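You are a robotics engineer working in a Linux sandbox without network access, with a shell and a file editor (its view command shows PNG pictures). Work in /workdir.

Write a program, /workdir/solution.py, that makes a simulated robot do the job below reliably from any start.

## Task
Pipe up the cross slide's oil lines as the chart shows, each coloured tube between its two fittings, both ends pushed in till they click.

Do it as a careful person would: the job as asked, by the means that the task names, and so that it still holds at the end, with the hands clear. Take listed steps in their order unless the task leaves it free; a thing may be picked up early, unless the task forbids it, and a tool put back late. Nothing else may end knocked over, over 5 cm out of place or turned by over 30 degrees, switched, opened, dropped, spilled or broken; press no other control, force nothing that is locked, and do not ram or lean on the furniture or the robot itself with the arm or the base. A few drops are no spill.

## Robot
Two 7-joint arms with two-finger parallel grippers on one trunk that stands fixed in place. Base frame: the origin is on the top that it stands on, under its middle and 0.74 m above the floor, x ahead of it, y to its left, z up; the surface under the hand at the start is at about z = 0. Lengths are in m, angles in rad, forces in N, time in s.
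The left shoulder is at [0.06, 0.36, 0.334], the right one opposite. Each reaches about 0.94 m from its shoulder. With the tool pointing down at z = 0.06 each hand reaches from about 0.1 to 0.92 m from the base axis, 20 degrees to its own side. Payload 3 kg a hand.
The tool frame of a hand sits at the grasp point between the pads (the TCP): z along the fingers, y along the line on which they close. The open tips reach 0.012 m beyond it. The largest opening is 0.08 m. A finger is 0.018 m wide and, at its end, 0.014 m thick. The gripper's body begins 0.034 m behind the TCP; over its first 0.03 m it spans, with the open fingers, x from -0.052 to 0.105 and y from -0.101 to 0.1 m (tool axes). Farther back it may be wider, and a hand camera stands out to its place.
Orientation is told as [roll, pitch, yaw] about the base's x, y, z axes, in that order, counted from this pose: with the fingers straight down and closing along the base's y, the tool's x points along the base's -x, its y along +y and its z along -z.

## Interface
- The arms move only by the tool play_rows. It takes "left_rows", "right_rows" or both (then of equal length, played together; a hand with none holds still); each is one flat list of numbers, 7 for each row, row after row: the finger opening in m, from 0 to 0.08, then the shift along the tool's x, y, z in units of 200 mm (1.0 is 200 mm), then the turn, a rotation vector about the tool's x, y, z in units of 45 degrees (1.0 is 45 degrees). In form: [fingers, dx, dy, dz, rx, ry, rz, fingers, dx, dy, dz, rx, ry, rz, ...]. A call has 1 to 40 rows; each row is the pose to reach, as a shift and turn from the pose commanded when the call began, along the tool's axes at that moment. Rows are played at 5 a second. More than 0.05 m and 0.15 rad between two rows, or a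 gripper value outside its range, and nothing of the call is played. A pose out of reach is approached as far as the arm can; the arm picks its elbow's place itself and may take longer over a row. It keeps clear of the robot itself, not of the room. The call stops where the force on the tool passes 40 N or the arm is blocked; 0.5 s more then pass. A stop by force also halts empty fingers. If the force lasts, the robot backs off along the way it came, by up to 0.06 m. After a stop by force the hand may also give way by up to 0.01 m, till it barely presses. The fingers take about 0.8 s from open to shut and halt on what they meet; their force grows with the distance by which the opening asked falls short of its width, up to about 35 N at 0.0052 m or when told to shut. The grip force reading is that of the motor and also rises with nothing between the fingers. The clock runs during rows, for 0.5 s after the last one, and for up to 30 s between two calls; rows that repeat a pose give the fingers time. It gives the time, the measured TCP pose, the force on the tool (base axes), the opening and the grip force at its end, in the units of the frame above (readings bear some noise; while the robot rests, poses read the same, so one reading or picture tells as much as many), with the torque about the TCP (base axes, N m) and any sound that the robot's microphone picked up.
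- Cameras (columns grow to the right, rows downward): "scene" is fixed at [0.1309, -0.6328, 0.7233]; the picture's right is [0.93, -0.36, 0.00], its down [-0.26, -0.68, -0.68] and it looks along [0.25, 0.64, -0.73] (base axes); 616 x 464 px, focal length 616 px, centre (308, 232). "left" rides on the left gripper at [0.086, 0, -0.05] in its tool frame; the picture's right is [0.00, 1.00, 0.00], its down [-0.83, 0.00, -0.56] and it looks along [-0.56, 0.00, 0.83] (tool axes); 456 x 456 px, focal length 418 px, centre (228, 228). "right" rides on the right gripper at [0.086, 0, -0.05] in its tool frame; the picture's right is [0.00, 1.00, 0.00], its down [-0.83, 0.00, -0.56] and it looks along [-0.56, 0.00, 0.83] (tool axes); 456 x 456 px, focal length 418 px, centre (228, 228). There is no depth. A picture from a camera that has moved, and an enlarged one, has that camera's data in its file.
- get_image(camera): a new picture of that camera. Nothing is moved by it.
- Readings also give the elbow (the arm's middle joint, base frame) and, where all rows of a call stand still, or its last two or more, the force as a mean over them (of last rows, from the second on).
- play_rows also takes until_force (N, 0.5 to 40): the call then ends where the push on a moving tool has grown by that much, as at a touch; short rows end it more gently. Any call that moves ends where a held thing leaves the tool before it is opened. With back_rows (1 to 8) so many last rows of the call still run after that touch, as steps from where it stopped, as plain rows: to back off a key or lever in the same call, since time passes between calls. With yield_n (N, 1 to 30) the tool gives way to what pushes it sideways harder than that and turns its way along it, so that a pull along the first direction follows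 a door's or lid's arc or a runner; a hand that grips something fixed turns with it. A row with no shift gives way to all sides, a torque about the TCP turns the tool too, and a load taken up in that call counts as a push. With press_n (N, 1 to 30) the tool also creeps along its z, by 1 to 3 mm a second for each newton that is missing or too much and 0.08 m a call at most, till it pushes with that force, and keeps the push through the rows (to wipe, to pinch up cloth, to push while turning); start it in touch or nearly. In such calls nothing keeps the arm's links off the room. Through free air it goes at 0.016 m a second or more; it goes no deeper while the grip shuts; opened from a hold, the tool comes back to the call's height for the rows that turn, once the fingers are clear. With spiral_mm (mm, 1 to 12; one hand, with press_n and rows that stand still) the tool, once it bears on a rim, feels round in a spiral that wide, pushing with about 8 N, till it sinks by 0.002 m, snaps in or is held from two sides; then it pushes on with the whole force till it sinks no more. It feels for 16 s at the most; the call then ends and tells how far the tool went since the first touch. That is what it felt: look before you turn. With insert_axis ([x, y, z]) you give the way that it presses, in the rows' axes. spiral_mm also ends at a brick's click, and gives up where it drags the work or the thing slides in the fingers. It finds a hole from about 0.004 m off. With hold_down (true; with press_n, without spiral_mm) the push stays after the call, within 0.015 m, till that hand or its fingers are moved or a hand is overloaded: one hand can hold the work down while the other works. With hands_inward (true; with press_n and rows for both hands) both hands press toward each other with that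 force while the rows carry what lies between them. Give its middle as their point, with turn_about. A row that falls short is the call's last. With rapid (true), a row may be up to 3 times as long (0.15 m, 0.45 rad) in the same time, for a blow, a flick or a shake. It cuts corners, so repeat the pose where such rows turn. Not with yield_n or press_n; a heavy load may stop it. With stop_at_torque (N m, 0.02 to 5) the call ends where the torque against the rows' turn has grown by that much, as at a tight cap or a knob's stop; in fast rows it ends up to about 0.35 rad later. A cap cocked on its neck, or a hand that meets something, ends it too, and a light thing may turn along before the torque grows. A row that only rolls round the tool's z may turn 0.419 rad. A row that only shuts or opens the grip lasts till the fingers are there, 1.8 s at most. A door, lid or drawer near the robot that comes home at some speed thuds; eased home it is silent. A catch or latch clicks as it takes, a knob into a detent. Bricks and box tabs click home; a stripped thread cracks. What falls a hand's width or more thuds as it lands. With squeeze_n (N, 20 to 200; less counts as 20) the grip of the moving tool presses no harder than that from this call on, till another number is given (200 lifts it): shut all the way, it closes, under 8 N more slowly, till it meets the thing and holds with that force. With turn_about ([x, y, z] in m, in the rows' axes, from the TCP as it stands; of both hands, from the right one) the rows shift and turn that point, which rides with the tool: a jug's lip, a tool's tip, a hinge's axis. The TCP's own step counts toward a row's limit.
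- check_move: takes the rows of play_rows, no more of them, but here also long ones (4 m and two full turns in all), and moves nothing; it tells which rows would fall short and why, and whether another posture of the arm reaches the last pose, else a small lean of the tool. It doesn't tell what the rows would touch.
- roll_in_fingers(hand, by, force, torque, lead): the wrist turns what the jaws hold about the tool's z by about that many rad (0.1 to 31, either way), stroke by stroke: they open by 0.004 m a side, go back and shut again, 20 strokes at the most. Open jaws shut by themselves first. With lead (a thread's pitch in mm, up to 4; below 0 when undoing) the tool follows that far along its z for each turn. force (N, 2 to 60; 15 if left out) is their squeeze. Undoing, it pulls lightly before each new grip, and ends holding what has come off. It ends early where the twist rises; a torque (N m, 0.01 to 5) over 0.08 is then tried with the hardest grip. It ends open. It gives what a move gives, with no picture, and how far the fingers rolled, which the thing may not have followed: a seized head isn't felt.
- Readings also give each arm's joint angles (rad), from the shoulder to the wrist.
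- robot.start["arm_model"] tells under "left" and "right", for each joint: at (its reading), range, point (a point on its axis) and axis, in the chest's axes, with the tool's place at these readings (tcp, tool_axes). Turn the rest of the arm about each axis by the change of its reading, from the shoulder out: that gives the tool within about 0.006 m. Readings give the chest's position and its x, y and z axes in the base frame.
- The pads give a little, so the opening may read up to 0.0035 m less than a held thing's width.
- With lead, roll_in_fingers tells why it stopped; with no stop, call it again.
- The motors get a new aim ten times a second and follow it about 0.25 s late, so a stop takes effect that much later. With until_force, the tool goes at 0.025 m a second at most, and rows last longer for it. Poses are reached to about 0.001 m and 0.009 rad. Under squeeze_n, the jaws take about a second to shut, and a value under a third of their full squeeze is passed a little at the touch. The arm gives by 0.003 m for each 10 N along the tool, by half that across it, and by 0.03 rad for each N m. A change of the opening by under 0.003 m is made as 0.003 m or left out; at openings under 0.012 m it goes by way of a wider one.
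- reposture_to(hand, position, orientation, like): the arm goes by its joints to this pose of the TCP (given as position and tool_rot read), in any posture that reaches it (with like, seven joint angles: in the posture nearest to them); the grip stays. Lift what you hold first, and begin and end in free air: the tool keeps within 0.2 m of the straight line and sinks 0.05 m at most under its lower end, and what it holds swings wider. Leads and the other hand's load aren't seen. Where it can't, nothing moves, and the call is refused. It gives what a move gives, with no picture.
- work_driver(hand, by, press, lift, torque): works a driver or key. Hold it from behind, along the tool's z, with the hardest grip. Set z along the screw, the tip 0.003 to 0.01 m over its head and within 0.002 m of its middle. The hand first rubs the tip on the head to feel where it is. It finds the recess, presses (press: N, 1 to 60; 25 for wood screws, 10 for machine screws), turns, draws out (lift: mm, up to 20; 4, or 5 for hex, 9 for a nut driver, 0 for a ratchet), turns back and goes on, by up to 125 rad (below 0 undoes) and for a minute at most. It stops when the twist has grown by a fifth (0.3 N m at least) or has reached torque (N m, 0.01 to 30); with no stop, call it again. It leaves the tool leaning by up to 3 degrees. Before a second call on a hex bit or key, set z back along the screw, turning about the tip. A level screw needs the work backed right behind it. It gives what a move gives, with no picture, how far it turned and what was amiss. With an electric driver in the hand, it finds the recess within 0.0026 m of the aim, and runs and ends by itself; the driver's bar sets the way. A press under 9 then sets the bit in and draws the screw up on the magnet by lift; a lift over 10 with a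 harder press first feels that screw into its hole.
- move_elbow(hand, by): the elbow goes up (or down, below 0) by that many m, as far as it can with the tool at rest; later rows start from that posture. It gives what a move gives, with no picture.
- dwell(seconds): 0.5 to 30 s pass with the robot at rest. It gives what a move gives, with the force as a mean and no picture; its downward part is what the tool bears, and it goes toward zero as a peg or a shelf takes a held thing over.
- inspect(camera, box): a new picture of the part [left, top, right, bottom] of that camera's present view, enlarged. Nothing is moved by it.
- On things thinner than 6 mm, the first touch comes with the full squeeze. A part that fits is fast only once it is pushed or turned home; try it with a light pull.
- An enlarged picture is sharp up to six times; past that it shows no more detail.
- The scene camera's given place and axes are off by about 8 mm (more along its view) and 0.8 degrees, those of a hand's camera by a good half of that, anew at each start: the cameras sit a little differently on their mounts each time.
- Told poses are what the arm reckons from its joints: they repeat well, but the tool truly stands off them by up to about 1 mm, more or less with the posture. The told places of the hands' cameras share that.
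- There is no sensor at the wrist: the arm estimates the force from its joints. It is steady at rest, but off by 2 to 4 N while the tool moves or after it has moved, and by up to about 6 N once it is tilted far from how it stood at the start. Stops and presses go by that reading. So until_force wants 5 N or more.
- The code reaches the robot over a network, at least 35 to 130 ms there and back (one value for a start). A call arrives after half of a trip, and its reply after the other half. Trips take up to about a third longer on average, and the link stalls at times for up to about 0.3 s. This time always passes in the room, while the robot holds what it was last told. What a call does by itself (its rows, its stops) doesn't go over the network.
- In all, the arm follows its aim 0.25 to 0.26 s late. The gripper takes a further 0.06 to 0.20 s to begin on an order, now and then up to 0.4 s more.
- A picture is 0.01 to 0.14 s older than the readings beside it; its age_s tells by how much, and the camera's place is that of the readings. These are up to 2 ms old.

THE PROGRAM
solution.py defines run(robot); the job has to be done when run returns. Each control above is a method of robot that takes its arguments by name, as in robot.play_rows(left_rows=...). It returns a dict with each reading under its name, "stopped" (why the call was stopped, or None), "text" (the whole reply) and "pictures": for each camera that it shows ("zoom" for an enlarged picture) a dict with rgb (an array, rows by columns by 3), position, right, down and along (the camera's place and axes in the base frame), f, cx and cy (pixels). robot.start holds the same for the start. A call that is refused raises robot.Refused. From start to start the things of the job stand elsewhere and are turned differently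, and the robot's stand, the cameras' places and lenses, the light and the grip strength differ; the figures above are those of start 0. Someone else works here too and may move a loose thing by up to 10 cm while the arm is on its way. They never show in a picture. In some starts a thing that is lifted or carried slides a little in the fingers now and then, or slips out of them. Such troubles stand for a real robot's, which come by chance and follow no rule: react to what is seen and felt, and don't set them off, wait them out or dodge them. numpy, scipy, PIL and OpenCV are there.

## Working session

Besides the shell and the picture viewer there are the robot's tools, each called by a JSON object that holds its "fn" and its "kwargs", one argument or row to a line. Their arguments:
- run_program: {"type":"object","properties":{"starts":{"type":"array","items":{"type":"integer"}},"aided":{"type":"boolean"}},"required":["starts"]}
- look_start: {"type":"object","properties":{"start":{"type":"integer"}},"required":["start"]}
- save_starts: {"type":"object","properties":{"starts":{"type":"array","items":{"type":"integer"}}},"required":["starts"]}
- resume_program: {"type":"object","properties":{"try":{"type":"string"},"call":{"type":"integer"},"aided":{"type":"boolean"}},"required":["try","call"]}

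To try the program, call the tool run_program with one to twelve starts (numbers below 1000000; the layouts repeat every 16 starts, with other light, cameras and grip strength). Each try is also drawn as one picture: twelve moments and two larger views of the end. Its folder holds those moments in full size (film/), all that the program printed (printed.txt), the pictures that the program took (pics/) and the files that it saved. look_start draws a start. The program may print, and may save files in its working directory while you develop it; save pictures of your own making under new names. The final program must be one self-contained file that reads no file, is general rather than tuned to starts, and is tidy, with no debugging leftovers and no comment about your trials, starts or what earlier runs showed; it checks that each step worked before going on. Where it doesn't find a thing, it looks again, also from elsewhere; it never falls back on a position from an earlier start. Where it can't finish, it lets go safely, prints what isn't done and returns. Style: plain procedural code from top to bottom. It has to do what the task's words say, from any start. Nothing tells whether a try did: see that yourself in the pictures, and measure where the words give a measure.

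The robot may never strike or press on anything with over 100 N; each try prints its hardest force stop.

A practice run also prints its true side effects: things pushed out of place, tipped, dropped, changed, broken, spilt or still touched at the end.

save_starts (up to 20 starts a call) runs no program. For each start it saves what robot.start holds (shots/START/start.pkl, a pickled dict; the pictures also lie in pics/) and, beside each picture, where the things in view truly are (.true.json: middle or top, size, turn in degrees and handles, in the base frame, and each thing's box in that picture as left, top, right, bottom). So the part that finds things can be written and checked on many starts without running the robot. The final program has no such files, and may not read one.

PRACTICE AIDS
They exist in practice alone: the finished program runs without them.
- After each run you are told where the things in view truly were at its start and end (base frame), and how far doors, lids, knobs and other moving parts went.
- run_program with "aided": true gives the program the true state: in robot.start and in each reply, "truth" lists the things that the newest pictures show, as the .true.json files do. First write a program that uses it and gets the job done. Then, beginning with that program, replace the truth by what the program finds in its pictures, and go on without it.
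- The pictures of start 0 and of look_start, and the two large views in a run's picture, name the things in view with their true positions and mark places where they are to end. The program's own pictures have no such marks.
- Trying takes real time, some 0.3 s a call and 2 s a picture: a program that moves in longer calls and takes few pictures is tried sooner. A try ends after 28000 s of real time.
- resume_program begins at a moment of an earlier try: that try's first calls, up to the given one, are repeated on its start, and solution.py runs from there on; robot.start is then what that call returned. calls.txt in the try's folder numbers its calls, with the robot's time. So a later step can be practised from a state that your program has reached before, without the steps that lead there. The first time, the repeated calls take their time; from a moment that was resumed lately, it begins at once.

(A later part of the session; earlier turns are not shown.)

{"fn": "run_program", "kwargs": {
  "starts": [0,1,2,3,4,5,6,7],
  "aided": true
}}

```text
start 0: the program ran to its end; ended at 44 s after 28 calls; force stops 0; side effects: none; picture: runs/012_start0/film.png
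truly, at the start (base frame, m): red oil tube middle [0.247, -0.193, 0.005]; red tube end middle [0.163, -0.126, 0.006], turned -120.0 degrees; red tube end middle [0.139, -0.17, 0.006], turned -120.0 degrees; yellow oil tube middle [0.295, 0.268, 0.006]; yellow tube end middle [0.227, 0.252, 0.009], turned -110.0 degrees; yellow tube end middle [0.192, 0.226, 0.006], turned -122.0 degrees; green oil tube middle [0.353, -0.232, 0.003]; green tube end middle [0.244, -0.24, 0.006], turned -72.0 degrees; green tube end middle [0.259, -0.288, 0.006], turned -72.0 degrees; white oil tube middle [0.368, 0.597, 0.003]; white tube end middle [0.262, 0.57, 0.006], turned -63.0 degrees; white tube end middle [0.285, 0.526, 0.006], turned -63.0 degrees; orange oil tube middle [0.295, 0.324, 0.003]; orange tube end middle [0.196, 0.371, 0.006], turned -102.0 degrees; orange tube end middle [0.186, 0.322, 0.006], turned -102.0 degrees; black oil tube middle [0.25, -0.069, 0.003]
truly, at the end (base frame, m): red oil tube middle [0.247, -0.193, 0.005]; red tube end middle [0.163, -0.126, 0.006], turned -120.0 degrees; red tube end middle [0.139, -0.17, 0.006], turned -120.0 degrees; yellow oil tube middle [0.295, 0.268, 0.006]; yellow tube end middle [0.227, 0.252, 0.009], turned -110.0 degrees; yellow tube end middle [0.192, 0.226, 0.006], turned -122.0 degrees; green oil tube middle [0.353, -0.232, 0.003]; green tube end middle [0.244, -0.24, 0.006], turned -72.0 degrees; green tube end middle [0.259, -0.288, 0.006], turned -72.0 degrees; white oil tube middle [0.368, 0.597, 0.003]; white tube end middle [0.262, 0.57, 0.006], turned -63.0 degrees; white tube end middle [0.285, 0.526, 0.006], turned -63.0 degrees; orange oil tube middle [0.295, 0.324, 0.003]; orange tube end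 middle [0.196, 0.371, 0.006], turned -102.0 degrees; orange tube end middle [0.186, 0.322, 0.006], turned -102.0 degrees; black oil tube middle [0.25, -0.069, 0.003]
left at [0.5164 0.3021 0.3696] err [-0.3  0.  -0.4] 0.0 F [-1.4, 0.1, -1.5] w 0.08 q [ 0.04 -0.29  0.08  2.29  0.02  1.14  0.11] []
left at [0.3928 0.48   0.3606] err [-0.1  0.   0.4] 0.006 F [-1.5, -1.4, -1.2] w 0.08 q [-0.12 -0.23 -0.13  2.22 -0.16  1.74 -0.21] []
right at [ 0.5612 -0.1097  0.3702] err [-0.5 -0.4  0.2] 0.0 F [-0.3, -1.2, 2.6] w 0.08 q [ 0.36  0.01  0.1   1.96 -0.    1.18  0.46] []
right at [ 0.3926 -0.3998  0.3601] err [-0.3  0.2 -0.1] 0.003 F [-0.9, -0.9, 1.5] w 0.08 q [ 0.11 -0.28 -0.18  2.26 -0.08  1.75 -0.04] []
right at [ 0.3928 -0.1796  0.3603] err [-0.1  0.4  0.1] 0.002 F [-1.3, -2.6, 1.7] w 0.08 q [ 0.3  -0.18  0.08  2.17  0.22  1.71  0.34] []
right at [0.4223 0.0403 0.39  ] err [-0.6  0.3 -0.2] 0.002 F [0.7, 0.1, 1.5] w 0.08 q [0.46 0.24 0.25 1.61 0.33 1.75 0.71] []
right at [ 0.3796 -0.0355  0.2782] err [-0.1 -1.1 -0.2] 0.007 F [-1.7, -0.7, 1.1] w 0.08 q [ 0.48 -0.13  0.31  2.34  0.02  1.08 -0.51] []
right at [0.3879 0.0386 0.2596] err [ 0.6  0.6 -0.1] 0.002 F [-1.0, -3.2, 1.2] w 0.08 q [ 0.45 -0.05  0.35  2.37  0.6   0.76  1.47] []
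right at [0.2879 0.04   0.2347] err [-0.6  0.   0.2] 0.004 F [1.4, -2.0, 1.6] w 0.08 q [ 0.56 -0.15  0.5   2.5   0.03  0.74  1.04] []
right at [ 0.3928 -0.4005  0.3606] err [-0.1 -0.5  0.4] 0.004 F [1.2, 0.2, 0.7] w 0.08 q [ 0.22 -0.28 -0.28  2.26 -0.1   1.76 -0.01] []
left at [0.3919 0.2592 0.3595] err [-1.  -0.8 -0.7] 0.007 F [-2.8, 0.1, -1.1] w 0.08 q [ 0.08 -0.25  0.13  2.24  0.14  1.74  0.17] []
left at [0.424  0.0408 0.39  ] err [ 1.1  0.8 -0.2] 0.002 F [-1.8, -1.6, -0.9] w 0.08 q [0.26 0.09 0.33 1.8  0.3  1.76 0.58] []
left at [0.38   0.1147 0.2784] err [0.3 0.3 0. ] 0.004 F [-2.3, -0.8, -1.2] w 0.08 q [ 0.35 -0.3   0.32  2.5   0.05  1.07 -0.66] []
left at [0.3867 0.042  0.2594] err [-0.6  0.  -0.3] 0.011 F [-1.6, 0.1, -0.7] w 0.08 q [ 0.23 -0.22  0.43  2.52  0.7   0.84  1.28] []
left at [0.289  0.04   0.2354] err [0.5 0.  0.9] 0.007 F [0.0, 1.2, 0.6] w 0.08 q [ 0.39 -0.39  0.6   2.7   0.26  0.77  0.77] []
left at [0.3917 0.4798 0.3608] err [-1.2 -0.2  0.6] 0.005 F [-0.7, -1.1, -1.1] w 0.08 q [-0.03 -0.24 -0.22  2.22 -0.18  1.74 -0.19] []

start 1: the program ran to its end; ended at 43 s after 28 calls; force stops 0; side effects: none; picture: runs/012_start1/film.png
truly, at the start (base frame, m): red oil tube middle [0.299, -0.317, 0.003]; red tube end middle [0.229, -0.233, 0.006], turned -127.0 degrees; red tube end middle [0.199, -0.272, 0.006], turned -127.0 degrees; yellow oil tube middle [0.398, 0.352, 0.004]; yellow tube end middle [0.306, 0.29, 0.006], turned -46.0 degrees; yellow tube end middle [0.347, 0.256, 0.006], turned -43.0 degrees; green oil tube middle [0.508, -0.331, 0.003]; green tube end middle [0.405, -0.368, 0.006], turned -57.0 degrees; green tube end middle [0.432, -0.41, 0.006], turned -57.0 degrees; white oil tube middle [0.284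, 0.483, 0.003]; white tube end middle [0.175, 0.475, 0.006], turned -73.0 degrees; white tube end middle [0.19, 0.427, 0.006], turned -73.0 degrees; orange oil tube middle [0.431, 0.377, 0.004]; orange tube end middle [0.323, 0.4, 0.006], turned -89.0 degrees; orange tube end middle [0.325, 0.351, 0.006], turned -87.0 degrees; black oil tube middle [0.312, -0.125, 0.003]
truly, at the end (base frame, m): red oil tube middle [0.299, -0.317, 0.003]; red tube end middle [0.229, -0.233, 0.006], turned -127.0 degrees; red tube end middle [0.199, -0.272, 0.006], turned -127.0 degrees; yellow oil tube middle [0.398, 0.352, 0.004]; yellow tube end middle [0.306, 0.29, 0.006], turned -46.0 degrees; yellow tube end middle [0.347, 0.256, 0.006], turned -43.0 degrees; green oil tube middle [0.508, -0.331, 0.003]; green tube end middle [0.405, -0.368, 0.006], turned -57.0 degrees; green tube end middle [0.432, -0.41, 0.006], turned -57.0 degrees; white oil tube middle [0.284, 0.483, 0.003]; white tube end middle [0.19, 0.427, 0.006], turned -73.0 degrees; orange oil tube middle [0.431, 0.377, 0.004]; orange tube end middle [0.323, 0.4, 0.006], turned -89.0 degrees; orange tube end middle [0.325, 0.351, 0.006], turned -87.0 degrees; black oil tube middle [0.312, -0.125, 0.003]; black tube end middle [0.2, -0.138, 0.006], turned -59.0 degrees
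left at [0.6225 0.1968 0.3697] err [-0.3  0.3 -0.3] 0.0 F [0.4, 0.4, 0.1] w 0.0799 q [ 0.21  0.09  0.07  1.86 -0.01  1.19  0.29] []
left at [0.3928 0.4798 0.3604] err [-0.1 -0.2  0.2] 0.002 F [-0.6, -0.1, -0.1] w 0.0799 q [-0.05 -0.24 -0.19  2.22 -0.17  1.74 -0.2 ] []
right at [ 0.5544 -0.2963  0.3699] err [-0.3 -0.5 -0.1] 0.0 F [0.4, -0.9, -1.7] w 0.0799 q [ 0.06 -0.18  0.06  2.17  0.01  1.15  0.12] []
right at [ 0.3929 -0.3996  0.3599] err [ 0.   0.4 -0.3] 0.003 F [-2.1, -1.5, 0.0] w 0.0799 q [-0.03 -0.28 -0.05  2.26 -0.06  1.75 -0.07] []
right at [ 0.3927 -0.1798  0.3605] err [-0.2  0.2  0.3] 0.004 F [-1.3, -1.6, 0.0] w 0.0799 q [ 0.17 -0.18  0.2   2.17  0.23  1.72  0.32] []
right at [0.4236 0.04   0.3896] err [ 0.7  0.  -0.6] 0.004 F [-2.4, -1.1, -0.2] w 0.0799 q [0.36 0.25 0.37 1.61 0.3  1.75 0.73] []
right at [ 0.3803 -0.0352  0.2784] err [ 0.6 -0.8  0. ] 0.008 F [-0.7, -0.2, 0.9] w 0.0799 q [ 0.37 -0.14  0.42  2.33  0.03  1.08 -0.51] []
right at [0.3873 0.0381 0.2595] err [ 0.   0.1 -0.2] 0.004 F [-1.2, -1.6, 1.1] w 0.0799 q [ 0.34 -0.06  0.45  2.37  0.62  0.76  1.46] []
right at [0.2886 0.0406 0.2352] err [0.1 0.6 0.7] 0.003 F [-0.9, -1.0, 1.2] w 0.0799 q [ 0.46 -0.16  0.61  2.5   0.06  0.74  1.02] []
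right at [ 0.3928 -0.3999  0.3602] err [-0.1  0.1 -0. ] 0.002 F [-1.2, 0.7, -0.9] w 0.0799 q [ 0.1  -0.28 -0.18  2.26 -0.08  1.75 -0.04] []
left at [0.3931 0.2597 0.3609] err [ 0.2 -0.3  0.7] 0.004 F [-1.5, -0.4, 0.4] w 0.0799 q [ 0.14 -0.25  0.06  2.23  0.13  1.74  0.19] []
left at [0.423  0.0405 0.3909] err [0.1 0.5 0.7] 0.008 F [0.4, 0.6, 0.5] w 0.0799 q [0.32 0.08 0.27 1.8  0.3  1.76 0.57] []
left at [0.3791 0.1149 0.2784] err [-0.6  0.5  0. ] 0.007 F [0.1, -0.7, -1.3] w 0.0799 q [ 0.4  -0.3   0.27  2.5   0.03  1.08 -0.65] []
left at [0.3877 0.0418 0.2602] err [ 0.4 -0.2  0.5] 0.002 F [-0.7, 0.4, 1.7] w 0.0799 q [ 0.28 -0.21  0.38  2.52  0.67  0.84  1.3 ] []
left at [0.2879 0.0395 0.2345] err [-0.6 -0.5  0. ] 0.002 F [0.2, -0.5, -0.6] w 0.0799 q [ 0.44 -0.39  0.55  2.71  0.23  0.75  0.79] []
left at [0.3919 0.4807 0.3587] err [-1.   0.7 -1.5] 0.004 F [-0.9, 0.9, -0.2] w 0.0799 q [ 0.01 -0.24 -0.25  2.23 -0.18  1.74 -0.19] []

start 2: the program ran to its end; ended at 44 s after 28 calls; force stops 0; side effects: none; picture: runs/012_start2/film.png
truly, at the start (base frame, m): red oil tube middle [0.344, -0.187, 0.003]; red tube end middle [0.238, -0.162, 0.006], turned -90.0 degrees; red tube end middle [0.238, -0.212, 0.006], turned -90.0 degrees; yellow oil tube middle [0.306, 0.335, 0.006]; yellow tube end middle [0.201, 0.309, 0.006], turned 99.0 degrees; yellow tube end middle [0.238, 0.263, 0.007], turned 144.0 degrees; green oil tube middle [0.399, -0.34, 0.003]; green tube end middle [0.317, -0.269, 0.006], turned -118.0 degrees; green tube end middle [0.294, -0.313, 0.006], turned -118.0 degrees; white oil tube middle [0.29, 0.421, 0.003]; white tube end middle [0.212, 0.499, 0.006], turned -125.0 degrees; white tube end middle [0.188, 0.456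, 0.006], turned -122.0 degrees; orange oil tube middle [0.392, 0.479, 0.003]; orange tube end middle [0.294, 0.528, 0.006], turned -104.0 degrees; orange tube end middle [0.282, 0.479, 0.006], turned -104.0 degrees; black oil tube middle [0.453, -0.089, 0.003]
truly, at the end (base frame, m): red oil tube middle [0.344, -0.187, 0.003]; red tube end middle [0.238, -0.162, 0.006], turned -90.0 degrees; red tube end middle [0.238, -0.212, 0.006], turned -90.0 degrees; yellow oil tube middle [0.306, 0.335, 0.006]; yellow tube end middle [0.201, 0.309, 0.006], turned 99.0 degrees; yellow tube end middle [0.238, 0.263, 0.007], turned 144.0 degrees; green oil tube middle [0.399, -0.34, 0.003]; green tube end middle [0.317, -0.269, 0.006], turned -118.0 degrees; green tube end middle [0.294, -0.313, 0.006], turned -118.0 degrees; white oil tube middle [0.29, 0.421, 0.003]; white tube end middle [0.212, 0.499, 0.006], turned -125.0 degrees; white tube end middle [0.188, 0.456, 0.006], turned -122.0 degrees; orange oil tube middle [0.392, 0.479, 0.003]; orange tube end middle [0.294, 0.528, 0.006], turned -104.0 degrees; orange tube end middle [0.282, 0.479, 0.006], turned -104.0 degrees; black oil tube middle [0.453, -0.089, 0.003]
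left at [0.4794 0.2959 0.3701] err [-0.8  0.   0.1] 0.0 F [0.4, 4.7, 1.0] w 0.0801 q [ 0.08 -0.4   0.06  2.39  0.03  1.15  0.13] []
left at [0.3938 0.4798 0.3601] err [ 0.9 -0.2 -0.1] 0.005 F [-2.0, 1.0, 2.4] w 0.0801 q [-0.08 -0.24 -0.16  2.22 -0.17  1.74 -0.2 ] []
right at [ 0.6682 -0.1159  0.3702] err [-0.1 -0.2  0.2] 0.0 F [0.3, -1.6, 0.9] w 0.0801 q [ 0.38  0.31  0.01  1.55 -0.    1.28  0.38] []
right at [ 0.3928 -0.3994  0.3602] err [-0.1  0.6 -0. ] 0.004 F [0.2, -0.4, 1.5] w 0.0801 q [ 0.12 -0.28 -0.19  2.26 -0.08  1.75 -0.04] []
right at [ 0.3923 -0.1802  0.3594] err [-0.6 -0.2 -0.8] 0.002 F [1.3, -2.1, 1.1] w 0.0801 q [ 0.31 -0.18  0.06  2.17  0.22  1.71  0.34] []
right at [0.4239 0.0402 0.3892] err [ 1.   0.2 -1. ] 0.001 F [2.4, -0.9, -0.7] w 0.0801 q [0.47 0.24 0.24 1.61 0.33 1.76 0.7 ] []
right at [ 0.3795 -0.0354  0.2791] err [-0.2 -1.   0.7] 0.006 F [-1.1, 0.2, -0.5] w 0.0801 q [ 0.5  -0.14  0.3   2.34  0.01  1.08 -0.5 ] []
right at [0.3882 0.0382 0.2598] err [0.9 0.2 0.1] 0.007 F [-0.6, -1.6, -1.3] w 0.0801 q [ 0.46 -0.05  0.34  2.37  0.61  0.76  1.48] []
right at [0.2881 0.0404 0.234 ] err [-0.4  0.4 -0.5] 0.005 F [-0.7, -1.6, -1.6] w 0.0801 q [ 0.57 -0.14  0.5   2.5   0.03  0.74  1.04] []
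right at [ 0.3924 -0.4003  0.36  ] err [-0.5 -0.3 -0.2] 0.006 F [2.1, -0.1, 0.0] w 0.0801 q [ 0.24 -0.29 -0.3   2.26 -0.1   1.76 -0.01] []
left at [0.3922 0.2599 0.3611] err [-0.7 -0.1  0.9] 0.005 F [0.9, 1.3, 3.7] w 0.0801 q [ 0.12 -0.25  0.09  2.23  0.14  1.74  0.18] []
left at [0.4224 0.0397 0.3904] err [-0.5 -0.3  0.2] 0.003 F [-0.4, 2.8, 2.8] w 0.0801 q [0.29 0.09 0.3  1.8  0.3  1.76 0.58] []
left at [0.3798 0.1148 0.2776] err [ 0.1  0.4 -0.8] 0.004 F [2.1, 2.0, 1.3] w 0.0801 q [ 0.37 -0.3   0.29  2.51  0.04  1.07 -0.66] []
left at [0.3876 0.0429 0.2601] err [0.3 0.9 0.4] 0.005 F [0.6, 2.9, 0.4] w 0.0801 q [ 0.26 -0.22  0.4   2.52  0.68  0.85  1.29] []
left at [0.288  0.0385 0.2344] err [-0.5 -1.5 -0.1] 0.004 F [2.0, 2.1, 0.3] w 0.0801 q [ 0.42 -0.39  0.58  2.7   0.24  0.75  0.78] []
left at [0.3921 0.4809 0.3603] err [-0.8  0.9  0.1] 0.007 F [-0.5, 1.9, 0.5] w 0.0801 q [-0.   -0.24 -0.24  2.22 -0.18  1.74 -0.2 ] []

start 3: the program ran to its end; ended at 43 s after 28 calls; force stops 0; side effects: none; picture: runs/012_start3/film.png
truly, at the start (base frame, m): red oil tube middle [0.348, -0.144, 0.007]; red tube end middle [0.243, -0.152, 0.006], turned -73.0 degrees; red tube end middle [0.258, -0.2, 0.006], turned -73.0 degrees; yellow oil tube middle [0.319, 0.293, 0.003]; yellow tube end middle [0.212, 0.317, 0.006], turned -89.0 degrees; yellow tube end middle [0.213, 0.267, 0.006], turned -89.0 degrees; green oil tube middle [0.363, -0.409, 0.003]; green tube end middle [0.258, -0.378, 0.006], turned -94.0 degrees; green tube end middle [0.255, -0.428, 0.006], turned -94.0 degrees; white oil tube middle [0.495, 0.466, 0.003]; white tube end middle [0.387, 0.486, 0.006], turned -88.0 degrees; white tube end middle [0.389, 0.436, 0.006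], turned -88.0 degrees; orange oil tube middle [0.537, 0.401, 0.003]; orange tube end middle [0.429, 0.387, 0.006], turned -70.0 degrees; orange tube end middle [0.446, 0.34, 0.006], turned -70.0 degrees; black oil tube middle [0.437, -0.219, 0.003]
truly, at the end (base frame, m): red oil tube middle [0.348, -0.144, 0.007]; red tube end middle [0.243, -0.152, 0.006], turned -73.0 degrees; red tube end middle [0.258, -0.2, 0.006], turned -73.0 degrees; yellow oil tube middle [0.319, 0.293, 0.003]; yellow tube end middle [0.212, 0.317, 0.006], turned -89.0 degrees; yellow tube end middle [0.213, 0.267, 0.006], turned -89.0 degrees; green oil tube middle [0.363, -0.409, 0.003]; green tube end middle [0.258, -0.378, 0.006], turned -94.0 degrees; green tube end middle [0.255, -0.428, 0.006], turned -94.0 degrees; white oil tube middle [0.495, 0.466, 0.003]; white tube end middle [0.387, 0.486, 0.006], turned -88.0 degrees; white tube end middle [0.389, 0.436, 0.006], turned -88.0 degrees; orange oil tube middle [0.537, 0.401, 0.003]; orange tube end middle [0.429, 0.387, 0.006], turned -70.0 degrees; orange tube end middle [0.446, 0.34, 0.006], turned -70.0 degrees; black oil tube middle [0.437, -0.219, 0.003]
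left at [0.4941 0.1833 0.37  ] err [-0.3  0.2  0. ] 0.0 F [0.7, 0.2, -0.9] w 0.08 q [ 0.03 -0.28  0.33  2.26  0.1   1.15  0.31] []
left at [0.3933 0.4802 0.3606] err [0.4 0.2 0.4] 0.006 F [0.4, 0.9, -1.6] w 0.08 q [-0.2  -0.23 -0.05  2.22 -0.15  1.74 -0.23] []
right at [ 0.5249 -0.3009  0.3702] err [-1.2 -0.3  0.2] 0.003 F [0.1, 1.0, -0.7] w 0.08 q [ 0.05 -0.26  0.07  2.26  0.02  1.14  0.11] []
right at [ 0.3935 -0.3991  0.361 ] err [0.6 0.9 0.8] 0.005 F [0.8, -0.7, -0.4] w 0.08 q [-0.03 -0.27 -0.05  2.26 -0.05  1.76 -0.07] []
right at [ 0.3923 -0.1798  0.3599] err [-0.6  0.2 -0.3] 0.002 F [0.5, -1.3, 1.8] w 0.08 q [ 0.16 -0.18  0.2   2.17  0.24  1.72  0.32] []
right at [0.4226 0.0398 0.3899] err [-0.3 -0.2 -0.3] 0.004 F [-1.2, -0.6, 0.7] w 0.08 q [0.35 0.25 0.38 1.61 0.3  1.75 0.73] []
right at [ 0.3799 -0.0348  0.2781] err [ 0.2 -0.4 -0.3] 0.004 F [-0.4, 0.4, 1.2] w 0.08 q [ 0.37 -0.14  0.43  2.34  0.03  1.08 -0.52] []
right at [0.3873 0.0385 0.2596] err [ 0.   0.5 -0.1] 0.003 F [-0.1, -0.1, 0.9] w 0.08 q [ 0.34 -0.05  0.46  2.37  0.61  0.76  1.46] []
right at [0.2886 0.0401 0.235 ] err [0.1 0.1 0.5] 0.003 F [1.5, 0.2, 0.3] w 0.08 q [ 0.46 -0.16  0.61  2.5   0.07  0.75  1.01] []
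right at [ 0.3914 -0.4003  0.3601] err [-1.5 -0.3 -0.1] 0.007 F [-0.6, -1.7, 0.3] w 0.08 q [ 0.1  -0.29 -0.18  2.27 -0.08  1.75 -0.04] []
left at [0.3927 0.2599 0.3596] err [-0.2 -0.1 -0.6] 0.001 F [-0.5, 2.7, -1.3] w 0.08 q [ 0.   -0.25  0.2   2.24  0.15  1.74  0.16] []
left at [0.4225 0.0395 0.3893] err [-0.4 -0.5 -0.9] 0.003 F [-0.3, 1.4, -0.3] w 0.08 q [0.19 0.09 0.41 1.8  0.29 1.76 0.59] []
left at [0.3799 0.1148 0.2783] err [ 0.2  0.4 -0.1] 0.003 F [0.0, 1.4, -0.6] w 0.08 q [ 0.28 -0.31  0.38  2.5   0.07  1.07 -0.68] []
left at [0.388  0.0422 0.2597] err [0.7 0.2 0. ] 0.005 F [0.7, 1.1, 0.4] w 0.08 q [ 0.11 -0.23  0.55  2.52  0.72  0.86  1.27] []
left at [0.2886 0.0404 0.2343] err [ 0.1  0.4 -0.2] 0.005 F [1.2, 0.7, 0.7] w 0.08 q [ 0.3  -0.42  0.7   2.7   0.32  0.77  0.72] []
left at [0.3934 0.4797 0.3595] err [ 0.5 -0.3 -0.7] 0.006 F [-0.8, 0.8, -0.9] w 0.08 q [-0.11 -0.23 -0.14  2.22 -0.16  1.74 -0.21] []

start 4: the program ran to its end; ended at 44 s after 28 calls; force stops 0; side effects: none; picture: runs/012_start4/film.png
truly, at the start (base frame, m): red oil tube middle [0.31, -0.266, 0.003]; red tube end middle [0.205, -0.293, 0.006], turned -62.0 degrees; red tube end middle [0.228, -0.337, 0.006], turned -62.0 degrees; yellow oil tube middle [0.301, 0.218, 0.003]; yellow tube end middle [0.2, 0.258, 0.006], turned -98.0 degrees; yellow tube end middle [0.192, 0.208, 0.006], turned -98.0 degrees; green oil tube middle [0.385, -0.398, 0.003]; green tube end middle [0.283, -0.437, 0.006], turned -56.0 degrees; green tube end middle [0.31, -0.478, 0.006], turned -56.0 degrees; white oil tube middle [0.482, 0.353, 0.003]; white tube end middle [0.374, 0.366, 0.006], turned -84.0 degrees; white tube end middle [0.378, 0.316, 0.006], turned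 -84.0 degrees; orange oil tube middle [0.285, 0.349, 0.003]; orange tube end middle [0.176, 0.35, 0.006], turned -78.0 degrees; orange tube end middle [0.187, 0.302, 0.006], turned -78.0 degrees; black oil tube middle [0.378, -0.191, 0.003]
truly, at the end (base frame, m): red oil tube middle [0.31, -0.266, 0.003]; red tube end middle [0.205, -0.293, 0.006], turned -62.0 degrees; red tube end middle [0.228, -0.337, 0.006], turned -62.0 degrees; yellow oil tube middle [0.301, 0.218, 0.003]; yellow tube end middle [0.2, 0.258, 0.006], turned -98.0 degrees; yellow tube end middle [0.192, 0.208, 0.006], turned -98.0 degrees; green oil tube middle [0.385, -0.398, 0.003]; green tube end middle [0.283, -0.437, 0.006], turned -56.0 degrees; green tube end middle [0.31, -0.478, 0.006], turned -56.0 degrees; white oil tube middle [0.482, 0.353, 0.003]; white tube end middle [0.374, 0.366, 0.006], turned -84.0 degrees; white tube end middle [0.378, 0.316, 0.006], turned -84.0 degrees; orange oil tube middle [0.285, 0.349, 0.003]; orange tube end middle [0.176, 0.35, 0.006], turned -78.0 degrees; orange tube end middle [0.187, 0.302, 0.006], turned -78.0 degrees; black oil tube middle [0.378, -0.191, 0.003]
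left at [0.6611 0.0581 0.3699] err [-0.3  0.1 -0.1] 0.0 F [0.1, 0.6, -0.9] w 0.0801 q [ 0.38  0.38  0.1   1.46 -0.04  1.31  0.49] []
left at [0.3931 0.48   0.3602] err [ 0.2  0.  -0. ] 0.0 F [0.8, 1.0, -1.3] w 0.0801 q [-0.02 -0.24 -0.22  2.22 -0.18  1.74 -0.2 ] []
right at [ 0.5153 -0.3344  0.3699] err [-0.5 -0.2 -0.1] 0.003 F [-0.4, -0.6, -2.0] w 0.0801 q [ 0.01 -0.3   0.04  2.3   0.01  1.15  0.04] []
right at [ 0.3929 -0.3988  0.3603] err [0.  1.2 0.1] 0.006 F [0.9, -3.1, -0.3] w 0.0801 q [-0.05 -0.28 -0.04  2.26 -0.05  1.75 -0.07] []
right at [ 0.393  -0.1807  0.361 ] err [ 0.1 -0.7  0.8] 0.007 F [1.3, -2.3, -1.6] w 0.0801 q [ 0.15 -0.18  0.21  2.17  0.24  1.72  0.31] []
right at [0.4221 0.0402 0.3904] err [-0.8  0.2  0.2] 0.004 F [0.1, -2.0, -0.7] w 0.0801 q [0.34 0.25 0.39 1.61 0.3  1.75 0.73] []
right at [ 0.3804 -0.0351  0.279 ] err [ 0.7 -0.7  0.6] 0.008 F [0.6, -1.0, 0.1] w 0.0801 q [ 0.35 -0.14  0.44  2.33  0.03  1.08 -0.52] []
right at [0.3875 0.0373 0.2583] err [ 0.2 -0.7 -1.4] 0.006 F [1.5, -2.0, -2.2] w 0.0801 q [ 0.33 -0.05  0.47  2.37  0.62  0.76  1.47] []
right at [0.2885 0.0405 0.2349] err [0.  0.5 0.4] 0.011 F [-0.8, -1.1, -0.6] w 0.0801 q [ 0.45 -0.16  0.61  2.5   0.08  0.74  1.  ] []
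right at [ 0.3915 -0.4     0.363 ] err [-1.4  0.   2.8] 0.007 F [0.0, -1.4, -1.0] w 0.0801 q [ 0.09 -0.29 -0.17  2.26 -0.08  1.76 -0.04] []
left at [0.3927 0.2603 0.3604] err [-0.2  0.3  0.2] 0.002 F [1.3, 1.8, -1.4] w 0.0801 q [ 0.17 -0.25  0.04  2.24  0.13  1.74  0.19] []
left at [0.4234 0.0393 0.3909] err [ 0.5 -0.7  0.7] 0.002 F [1.3, 1.4, -0.9] w 0.0801 q [0.35 0.09 0.24 1.79 0.3  1.77 0.58] []
left at [0.379  0.1147 0.278 ] err [-0.7  0.3 -0.4] 0.004 F [0.3, 0.0, 0.4] w 0.0801 q [ 0.42 -0.3   0.24  2.51  0.03  1.07 -0.65] []
left at [0.3878 0.0421 0.2602] err [0.5 0.1 0.5] 0.004 F [-0.5, 0.7, 1.4] w 0.0801 q [ 0.3  -0.21  0.36  2.52  0.67  0.84  1.3 ] []
left at [0.288  0.0395 0.2344] err [-0.5 -0.5 -0.1] 0.003 F [0.0, 0.2, 0.9] w 0.0801 q [ 0.45 -0.38  0.54  2.71  0.22  0.75  0.8 ] []
left at [0.3917 0.4807 0.3601] err [-1.2  0.7 -0.1] 0.004 F [-0.5, 1.2, -1.1] w 0.0801 q [ 0.05 -0.24 -0.29  2.22 -0.18  1.74 -0.18] []

start 5: the program ran to its end; ended at 43 s after 28 calls; force stops 0; side effects: none; picture: runs/012_start5/film.png
truly, at the start (base frame, m): red oil tube middle [0.307, -0.16, 0.003]; red tube end middle [0.198, -0.157, 0.006], turned -78.0 degrees; red tube end middle [0.208, -0.206, 0.006], turned -78.0 degrees; yellow oil tube middle [0.327, 0.222, 0.003]; yellow tube end middle [0.226, 0.238, 0.006], turned -98.0 degrees; yellow tube end middle [0.219, 0.188, 0.006], turned -98.0 degrees; green oil tube middle [0.297, -0.234, 0.003]; green tube end middle [0.19, -0.265, 0.006], turned -55.0 degrees; green tube end middle [0.219, -0.306, 0.006], turned -55.0 degrees; white oil tube middle [0.495, 0.454, 0.003]; white tube end middle [0.386, 0.457, 0.006], turned -105.0 degrees; orange oil tube middle [0.372, 0.359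, 0.003]; orange tube end middle [0.295, 0.437, 0.006], turned -122.0 degrees; orange tube end middle [0.269, 0.394, 0.006], turned -122.0 degrees; black oil tube middle [0.426, -0.141, 0.003]; black tube end middle [0.314, -0.119, 0.006], turned -68.0 degrees
truly, at the end (base frame, m): red oil tube middle [0.307, -0.16, 0.003]; red tube end middle [0.198, -0.157, 0.006], turned -78.0 degrees; red tube end middle [0.208, -0.206, 0.006], turned -78.0 degrees; yellow oil tube middle [0.327, 0.222, 0.003]; yellow tube end middle [0.226, 0.238, 0.006], turned -98.0 degrees; yellow tube end middle [0.219, 0.188, 0.006], turned -98.0 degrees; green oil tube middle [0.297, -0.234, 0.003]; green tube end middle [0.19, -0.265, 0.006], turned -55.0 degrees; green tube end middle [0.219, -0.306, 0.006], turned -55.0 degrees; white oil tube middle [0.495, 0.454, 0.003]; white tube end middle [0.399, 0.505, 0.006], turned -105.0 degrees; white tube end middle [0.386, 0.457, 0.006], turned -105.0 degrees; orange oil tube middle [0.372, 0.359, 0.003]; orange tube end middle [0.295, 0.437, 0.006], turned -122.0 degrees; orange tube end middle [0.269, 0.394, 0.006], turned -122.0 degrees; black oil tube middle [0.426, -0.141, 0.003]
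left at [0.64   0.2211 0.3698] err [-0.9  0.1 -0.2] 0.0 F [0.2, 0.7, -0.7] w 0.08 q [ 0.15  0.12  0.09  1.82 -0.01  1.2   0.24] []
left at [0.3927 0.4801 0.3605] err [-0.2  0.1  0.3] 0.005 F [0.4, 1.7, -0.3] w 0.08 q [-0.09 -0.24 -0.15  2.22 -0.17  1.74 -0.21] []
right at [ 0.5761 -0.2417  0.3696] err [-0.1 -0.3 -0.4] 0.0 F [0.8, -0.3, -0.2] w 0.08 q [ 0.13 -0.08  0.09  2.07  0.01  1.16  0.22] []
right at [ 0.3932 -0.4005  0.3609] err [ 0.3 -0.5  0.7] 0.003 F [0.6, -0.3, -0.7] w 0.08 q [-0.   -0.28 -0.08  2.26 -0.06  1.75 -0.06] []
right at [ 0.3923 -0.1798  0.3601] err [-0.6  0.2 -0.1] 0.002 F [0.8, -1.3, 0.7] w 0.08 q [ 0.19 -0.18  0.18  2.17  0.23  1.72  0.32] []
right at [0.4232 0.0404 0.3897] err [ 0.3  0.4 -0.5] 0.008 F [0.1, -0.8, 0.0] w 0.08 q [0.38 0.25 0.35 1.6  0.31 1.76 0.72] []
right at [ 0.3806 -0.0345  0.2791] err [ 0.9 -0.1  0.7] 0.007 F [0.2, -0.9, 0.5] w 0.08 q [ 0.39 -0.14  0.4   2.34  0.04  1.08 -0.52] []
right at [0.3865 0.0378 0.2588] err [-0.8 -0.2 -0.9] 0.008 F [1.4, -1.6, -0.2] w 0.08 q [ 0.36 -0.06  0.44  2.38  0.61  0.75  1.48] []
right at [0.2888 0.0402 0.2347] err [0.3 0.2 0.2] 0.003 F [0.6, -1.1, 0.6] w 0.08 q [ 0.48 -0.15  0.58  2.5   0.06  0.74  1.01] []
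right at [ 0.3924 -0.4007  0.3593] err [-0.5 -0.7 -0.9] 0.004 F [-0.3, -1.2, -1.1] w 0.08 q [ 0.12 -0.28 -0.19  2.26 -0.08  1.75 -0.04] []
left at [0.3938 0.2603 0.36  ] err [ 0.9  0.3 -0.2] 0.007 F [0.5, 1.4, -1.0] w 0.08 q [ 0.1  -0.24  0.1   2.23  0.14  1.74  0.18] []
left at [0.4229 0.0397 0.3896] err [ 0.  -0.3 -0.6] 0.004 F [0.9, 0.1, -1.0] w 0.08 q [0.28 0.09 0.31 1.8  0.3  1.76 0.58] []
left at [0.3795 0.115  0.278 ] err [-0.2  0.6 -0.4] 0.003 F [1.0, 0.9, 1.4] w 0.08 q [ 0.37 -0.3   0.3   2.5   0.05  1.07 -0.66] []
left at [0.3881 0.0417 0.2605] err [ 0.8 -0.3  0.8] 0.002 F [0.5, 1.2, 0.1] w 0.08 q [ 0.25 -0.22  0.41  2.52  0.68  0.84  1.3 ] []
left at [0.2878 0.0406 0.2339] err [-0.7  0.6 -0.6] 0.006 F [1.5, -0.4, 1.8] w 0.08 q [ 0.41 -0.4   0.58  2.71  0.26  0.74  0.78] []
left at [0.3943 0.4788 0.3619] err [ 1.4 -1.2  1.7] 0.005 F [1.2, 1.1, -0.2] w 0.08 q [-0.01 -0.24 -0.22  2.22 -0.18  1.74 -0.19] []

start 6: the program ran to its end; ended at 44 s after 28 calls; force stops 0; side effects: none; picture: runs/012_start6/film.png
truly, at the start (base frame, m): red oil tube middle [0.308, -0.135, 0.003]; red tube end middle [0.198, -0.122, 0.006], turned -79.0 degrees; red tube end middle [0.207, -0.171, 0.006], turned -79.0 degrees; yellow oil tube middle [0.432, 0.252, 0.003]; yellow tube end middle [0.347, 0.271, 0.006], turned -107.0 degrees; yellow tube end middle [0.324, 0.245, 0.006], turned -118.0 degrees; green oil tube middle [0.355, -0.359, 0.003]; green tube end middle [0.246, -0.367, 0.006], turned -73.0 degrees; green tube end middle [0.261, -0.415, 0.006], turned -73.0 degrees; white oil tube middle [0.371, 0.429, 0.003]; white tube end middle [0.281, 0.474, 0.006], turned -117.0 degrees; white tube end middle [0.259, 0.43, 0.006],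 turned -117.0 degrees; orange oil tube middle [0.543, 0.358, 0.003]; orange tube end middle [0.441, 0.397, 0.006], turned -98.0 degrees; orange tube end middle [0.434, 0.348, 0.006], turned -98.0 degrees; black oil tube middle [0.519, -0.174, 0.003]
truly, at the end (base frame, m): red oil tube middle [0.308, -0.135, 0.003]; red tube end middle [0.198, -0.122, 0.006], turned -79.0 degrees; red tube end middle [0.207, -0.171, 0.006], turned -79.0 degrees; yellow oil tube middle [0.432, 0.252, 0.003]; yellow tube end middle [0.347, 0.271, 0.006], turned -107.0 degrees; yellow tube end middle [0.324, 0.245, 0.006], turned -118.0 degrees; green oil tube middle [0.355, -0.359, 0.003]; green tube end middle [0.246, -0.367, 0.006], turned -73.0 degrees; green tube end middle [0.261, -0.415, 0.006], turned -73.0 degrees; white oil tube middle [0.371, 0.429, 0.003]; orange oil tube middle [0.543, 0.358, 0.003]; orange tube end middle [0.441, 0.397, 0.006], turned -98.0 degrees; orange tube end middle [0.434, 0.348, 0.006], turned -98.0 degrees; black oil tube middle [0.519, -0.174, 0.003]; black tube end middle [0.417, -0.155, 0.006], turned -81.0 degrees; black tube end middle [0.424, -0.204, 0.006], turned -81.0 degrees
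left at [0.6042 0.1448 0.3701] err [-0.6  0.2  0.1] 0.004 F [0.2, -1.0, 1.7] w 0.0799 q [ 0.3   0.09  0.08  1.86 -0.    1.19  0.38] []
left at [0.3942 0.4812 0.3609] err [1.3 1.2 0.7] 0.008 F [-0.5, -1.6, 1.1] w 0.0799 q [-0.01 -0.24 -0.23  2.22 -0.18  1.74 -0.2 ] []
right at [ 0.4781 -0.2089  0.37  ] err [-0.5 -0.4  0. ] 0.0 F [0.0, 0.9, -0.1] w 0.0799 q [ 0.07 -0.35  0.26  2.33  0.1   1.15  0.27] []
right at [ 0.3934 -0.3997  0.3604] err [0.5 0.3 0.2] 0.004 F [0.1, 0.1, -1.2] w 0.0799 q [-0.08 -0.28 -0.    2.26 -0.05  1.75 -0.08] []
right at [ 0.3928 -0.18    0.3601] err [-0.1  0.  -0.1] 0.005 F [0.6, -0.6, 0.3] w 0.0799 q [ 0.11 -0.18  0.25  2.16  0.24  1.72  0.31] []
right at [0.424  0.0405 0.3894] err [ 1.1  0.5 -0.8] 0.004 F [-1.9, -0.9, -0.3] w 0.0799 q [0.31 0.26 0.42 1.61 0.29 1.75 0.74] []
right at [ 0.3798 -0.0352  0.278 ] err [ 0.1 -0.8 -0.4] 0.005 F [1.3, 0.1, 1.0] w 0.0799 q [ 0.32 -0.14  0.47  2.33  0.04  1.09 -0.52] []
right at [0.3875 0.038  0.2596] err [ 0.2 -0.  -0.1] 0.004 F [-1.6, 0.5, 0.2] w 0.0799 q [ 0.3  -0.06  0.5   2.37  0.62  0.76  1.46] []
right at [0.2884 0.0401 0.2347] err [-0.1  0.1  0.2] 0.003 F [-0.2, 0.3, 0.4] w 0.0799 q [ 0.42 -0.16  0.65  2.5   0.07  0.74  1.01] []
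right at [ 0.3927 -0.3998  0.3606] err [-0.2  0.2  0.4] 0.001 F [-1.2, 0.2, -0.5] w 0.0799 q [ 0.08 -0.28 -0.15  2.26 -0.07  1.75 -0.05] []
left at [0.3928 0.2602 0.3596] err [-0.1  0.2 -0.6] 0.006 F [0.1, -0.8, 0.9] w 0.0799 q [ 0.18 -0.25  0.03  2.24  0.13  1.73  0.19] []
left at [0.423  0.0396 0.3897] err [ 0.1 -0.4 -0.5] 0.008 F [-0.4, -0.9, 0.2] w 0.0799 q [0.35 0.09 0.24 1.79 0.31 1.77 0.58] []
left at [0.3805 0.1153 0.2777] err [ 0.8  0.9 -0.7] 0.004 F [-1.1, -1.0, 1.7] w 0.0799 q [ 0.43 -0.3   0.24  2.5   0.02  1.07 -0.65] []
left at [0.3878 0.0415 0.26  ] err [ 0.5 -0.5  0.3] 0.003 F [0.1, 0.6, 1.3] w 0.0799 q [ 0.31 -0.21  0.35  2.52  0.66  0.84  1.31] []
left at [0.2882 0.0404 0.2341] err [-0.3  0.4 -0.4] 0.006 F [0.2, -1.4, 1.6] w 0.0799 q [ 0.46 -0.38  0.53  2.71  0.21  0.74  0.8 ] []
left at [0.3931 0.4803 0.3589] err [ 0.2  0.3 -1.3] 0.004 F [-0.7, -2.0, 1.6] w 0.0799 q [ 0.06 -0.24 -0.3   2.22 -0.18  1.74 -0.18] []

start 7: the program ran to its end; ended at 43 s after 28 calls; force stops 0; side effects: none; picture: runs/012_start7/film.png
truly, at the start (base frame, m): red oil tube middle [0.318, -0.159, 0.003]; red tube end middle [0.228, -0.098, 0.006], turned -111.0 degrees; red tube end middle [0.21, -0.144, 0.006], turned -111.0 degrees; yellow oil tube middle [0.538, 0.347, 0.003]; yellow tube end middle [0.429, 0.342, 0.006], turned -74.0 degrees; yellow tube end middle [0.442, 0.294, 0.006], turned -74.0 degrees; green oil tube middle [0.422, -0.377, 0.003]; green tube end middle [0.346, -0.299, 0.006], turned -123.0 degrees; green tube end middle [0.319, -0.341, 0.006], turned -123.0 degrees; white oil tube middle [0.474, 0.482, 0.003]; white tube end middle [0.377, 0.532, 0.006], turned -104.0 degrees; white tube end middle [0.365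, 0.483, 0.006], turned -104.0 degrees; orange oil tube middle [0.289, 0.366, 0.003]; orange tube end middle [0.183, 0.338, 0.006], turned -62.0 degrees; orange tube end middle [0.207, 0.294, 0.006], turned -62.0 degrees; black oil tube middle [0.425, -0.126, 0.003]
truly, at the end (base frame, m): red oil tube middle [0.318, -0.159, 0.003]; red tube end middle [0.228, -0.098, 0.006], turned -111.0 degrees; red tube end middle [0.21, -0.144, 0.006], turned -111.0 degrees; yellow oil tube middle [0.538, 0.347, 0.003]; yellow tube end middle [0.429, 0.342, 0.006], turned -74.0 degrees; yellow tube end middle [0.442, 0.294, 0.006], turned -74.0 degrees; green oil tube middle [0.422, -0.377, 0.003]; green tube end middle [0.346, -0.299, 0.006], turned -123.0 degrees; green tube end middle [0.319, -0.341, 0.006], turned -123.0 degrees; white oil tube middle [0.474, 0.482, 0.003]; white tube end middle [0.377, 0.532, 0.006], turned -104.0 degrees; white tube end middle [0.365, 0.483, 0.006], turned -104.0 degrees; orange oil tube middle [0.289, 0.366, 0.003]; orange tube end middle [0.183, 0.338, 0.006], turned -62.0 degrees; orange tube end middle [0.207, 0.294, 0.006], turned -62.0 degrees; black oil tube middle [0.425, -0.126, 0.003]
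left at [0.5514 0.3832 0.3698] err [-0.4  0.3 -0.2] 0.001 F [-0.7, 0.6, -0.2] w 0.0801 q [-0.03 -0.19 -0.01  2.19 -0.    1.14 -0.04] []
left at [0.3929 0.4795 0.3606] err [ 0.  -0.5  0.4] 0.005 F [0.6, -1.1, -0.7] w 0.0801 q [-0.13 -0.24 -0.12  2.22 -0.16  1.73 -0.21] []
right at [ 0.5836 -0.149   0.3701] err [-0.4  0.   0.1] 0.003 F [0.9, 0.2, -1.2] w 0.0801 q [ 0.3   0.02  0.09  1.94 -0.    1.18  0.39] []
right at [ 0.3939 -0.4007  0.3612] err [ 1.  -0.7  1. ] 0.005 F [0.3, 1.6, -3.0] w 0.0801 q [ 0.08 -0.28 -0.16  2.26 -0.07  1.76 -0.05] []
right at [ 0.3931 -0.1797  0.3593] err [ 0.2  0.3 -0.9] 0.006 F [-0.8, -0.4, -2.4] w 0.0801 q [ 0.27 -0.18  0.1   2.17  0.22  1.72  0.33] []
right at [0.4238 0.0393 0.3898] err [ 0.9 -0.7 -0.4] 0.005 F [0.3, 0.5, -1.4] w 0.0801 q [0.44 0.24 0.28 1.61 0.33 1.76 0.71] []
right at [ 0.3792 -0.034   0.2787] err [-0.5  0.4  0.3] 0.002 F [-0.1, 1.3, 0.8] w 0.0801 q [ 0.46 -0.13  0.34  2.33  0.02  1.08 -0.5 ] []
right at [0.388  0.0376 0.2597] err [ 0.7 -0.4  0. ] 0.006 F [0.3, -0.4, 1.0] w 0.0801 q [ 0.43 -0.05  0.37  2.38  0.61  0.75  1.46] []
right at [0.2881 0.0398 0.2341] err [-0.4 -0.2 -0.4] 0.007 F [1.1, -0.4, 0.3] w 0.0801 q [ 0.54 -0.14  0.52  2.5   0.04  0.75  1.03] []
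right at [ 0.3914 -0.4002  0.3603] err [-1.5 -0.2  0.1] 0.007 F [1.7, 0.7, -0.1] w 0.0801 q [ 0.19 -0.29 -0.26  2.27 -0.09  1.75 -0.02] []
left at [0.3928 0.2596 0.36  ] err [-0.1 -0.4 -0.2] 0.004 F [2.0, 1.7, 0.0] w 0.0801 q [ 0.07 -0.25  0.14  2.23  0.14  1.74  0.17] []
left at [0.4237 0.04   0.3897] err [ 0.8  0.  -0.5] 0.004 F [0.2, 3.5, -0.6] w 0.0801 q [0.25 0.09 0.34 1.8  0.3  1.76 0.58] []
left at [0.3793 0.1153 0.2787] err [-0.4  0.9  0.3] 0.006 F [-1.1, -0.2, -2.5] w 0.0801 q [ 0.34 -0.31  0.33  2.51  0.05  1.06 -0.67] []
left at [0.3881 0.0417 0.2601] err [ 0.8 -0.3  0.4] 0.004 F [1.0, 1.2, -0.2] w 0.0801 q [ 0.22 -0.22  0.44  2.52  0.68  0.85  1.29] []
left at [0.2879 0.0398 0.2339] err [-0.6 -0.2 -0.6] 0.002 F [0.8, -0.4, -1.1] w 0.0801 q [ 0.39 -0.4   0.61  2.71  0.26  0.75  0.77] []
left at [0.3918 0.4802 0.3601] err [-1.1  0.2 -0.1] 0.004 F [1.9, 1.0, -0.6] w 0.0801 q [-0.03 -0.24 -0.21  2.22 -0.17  1.74 -0.2 ] []
```

```bash
cd /workdir; ls runs; grep -l STOPPED runs/01[2-9]*/printed.txt
```

```text
002_start5
003_start5
004_start5
005_start5
006_start5
007_start5
008_start5
009_start5
010_start5
011_start5
012_start0
012_start1
012_start2
012_start3
012_start4
012_start5
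012_start6
012_start7
```

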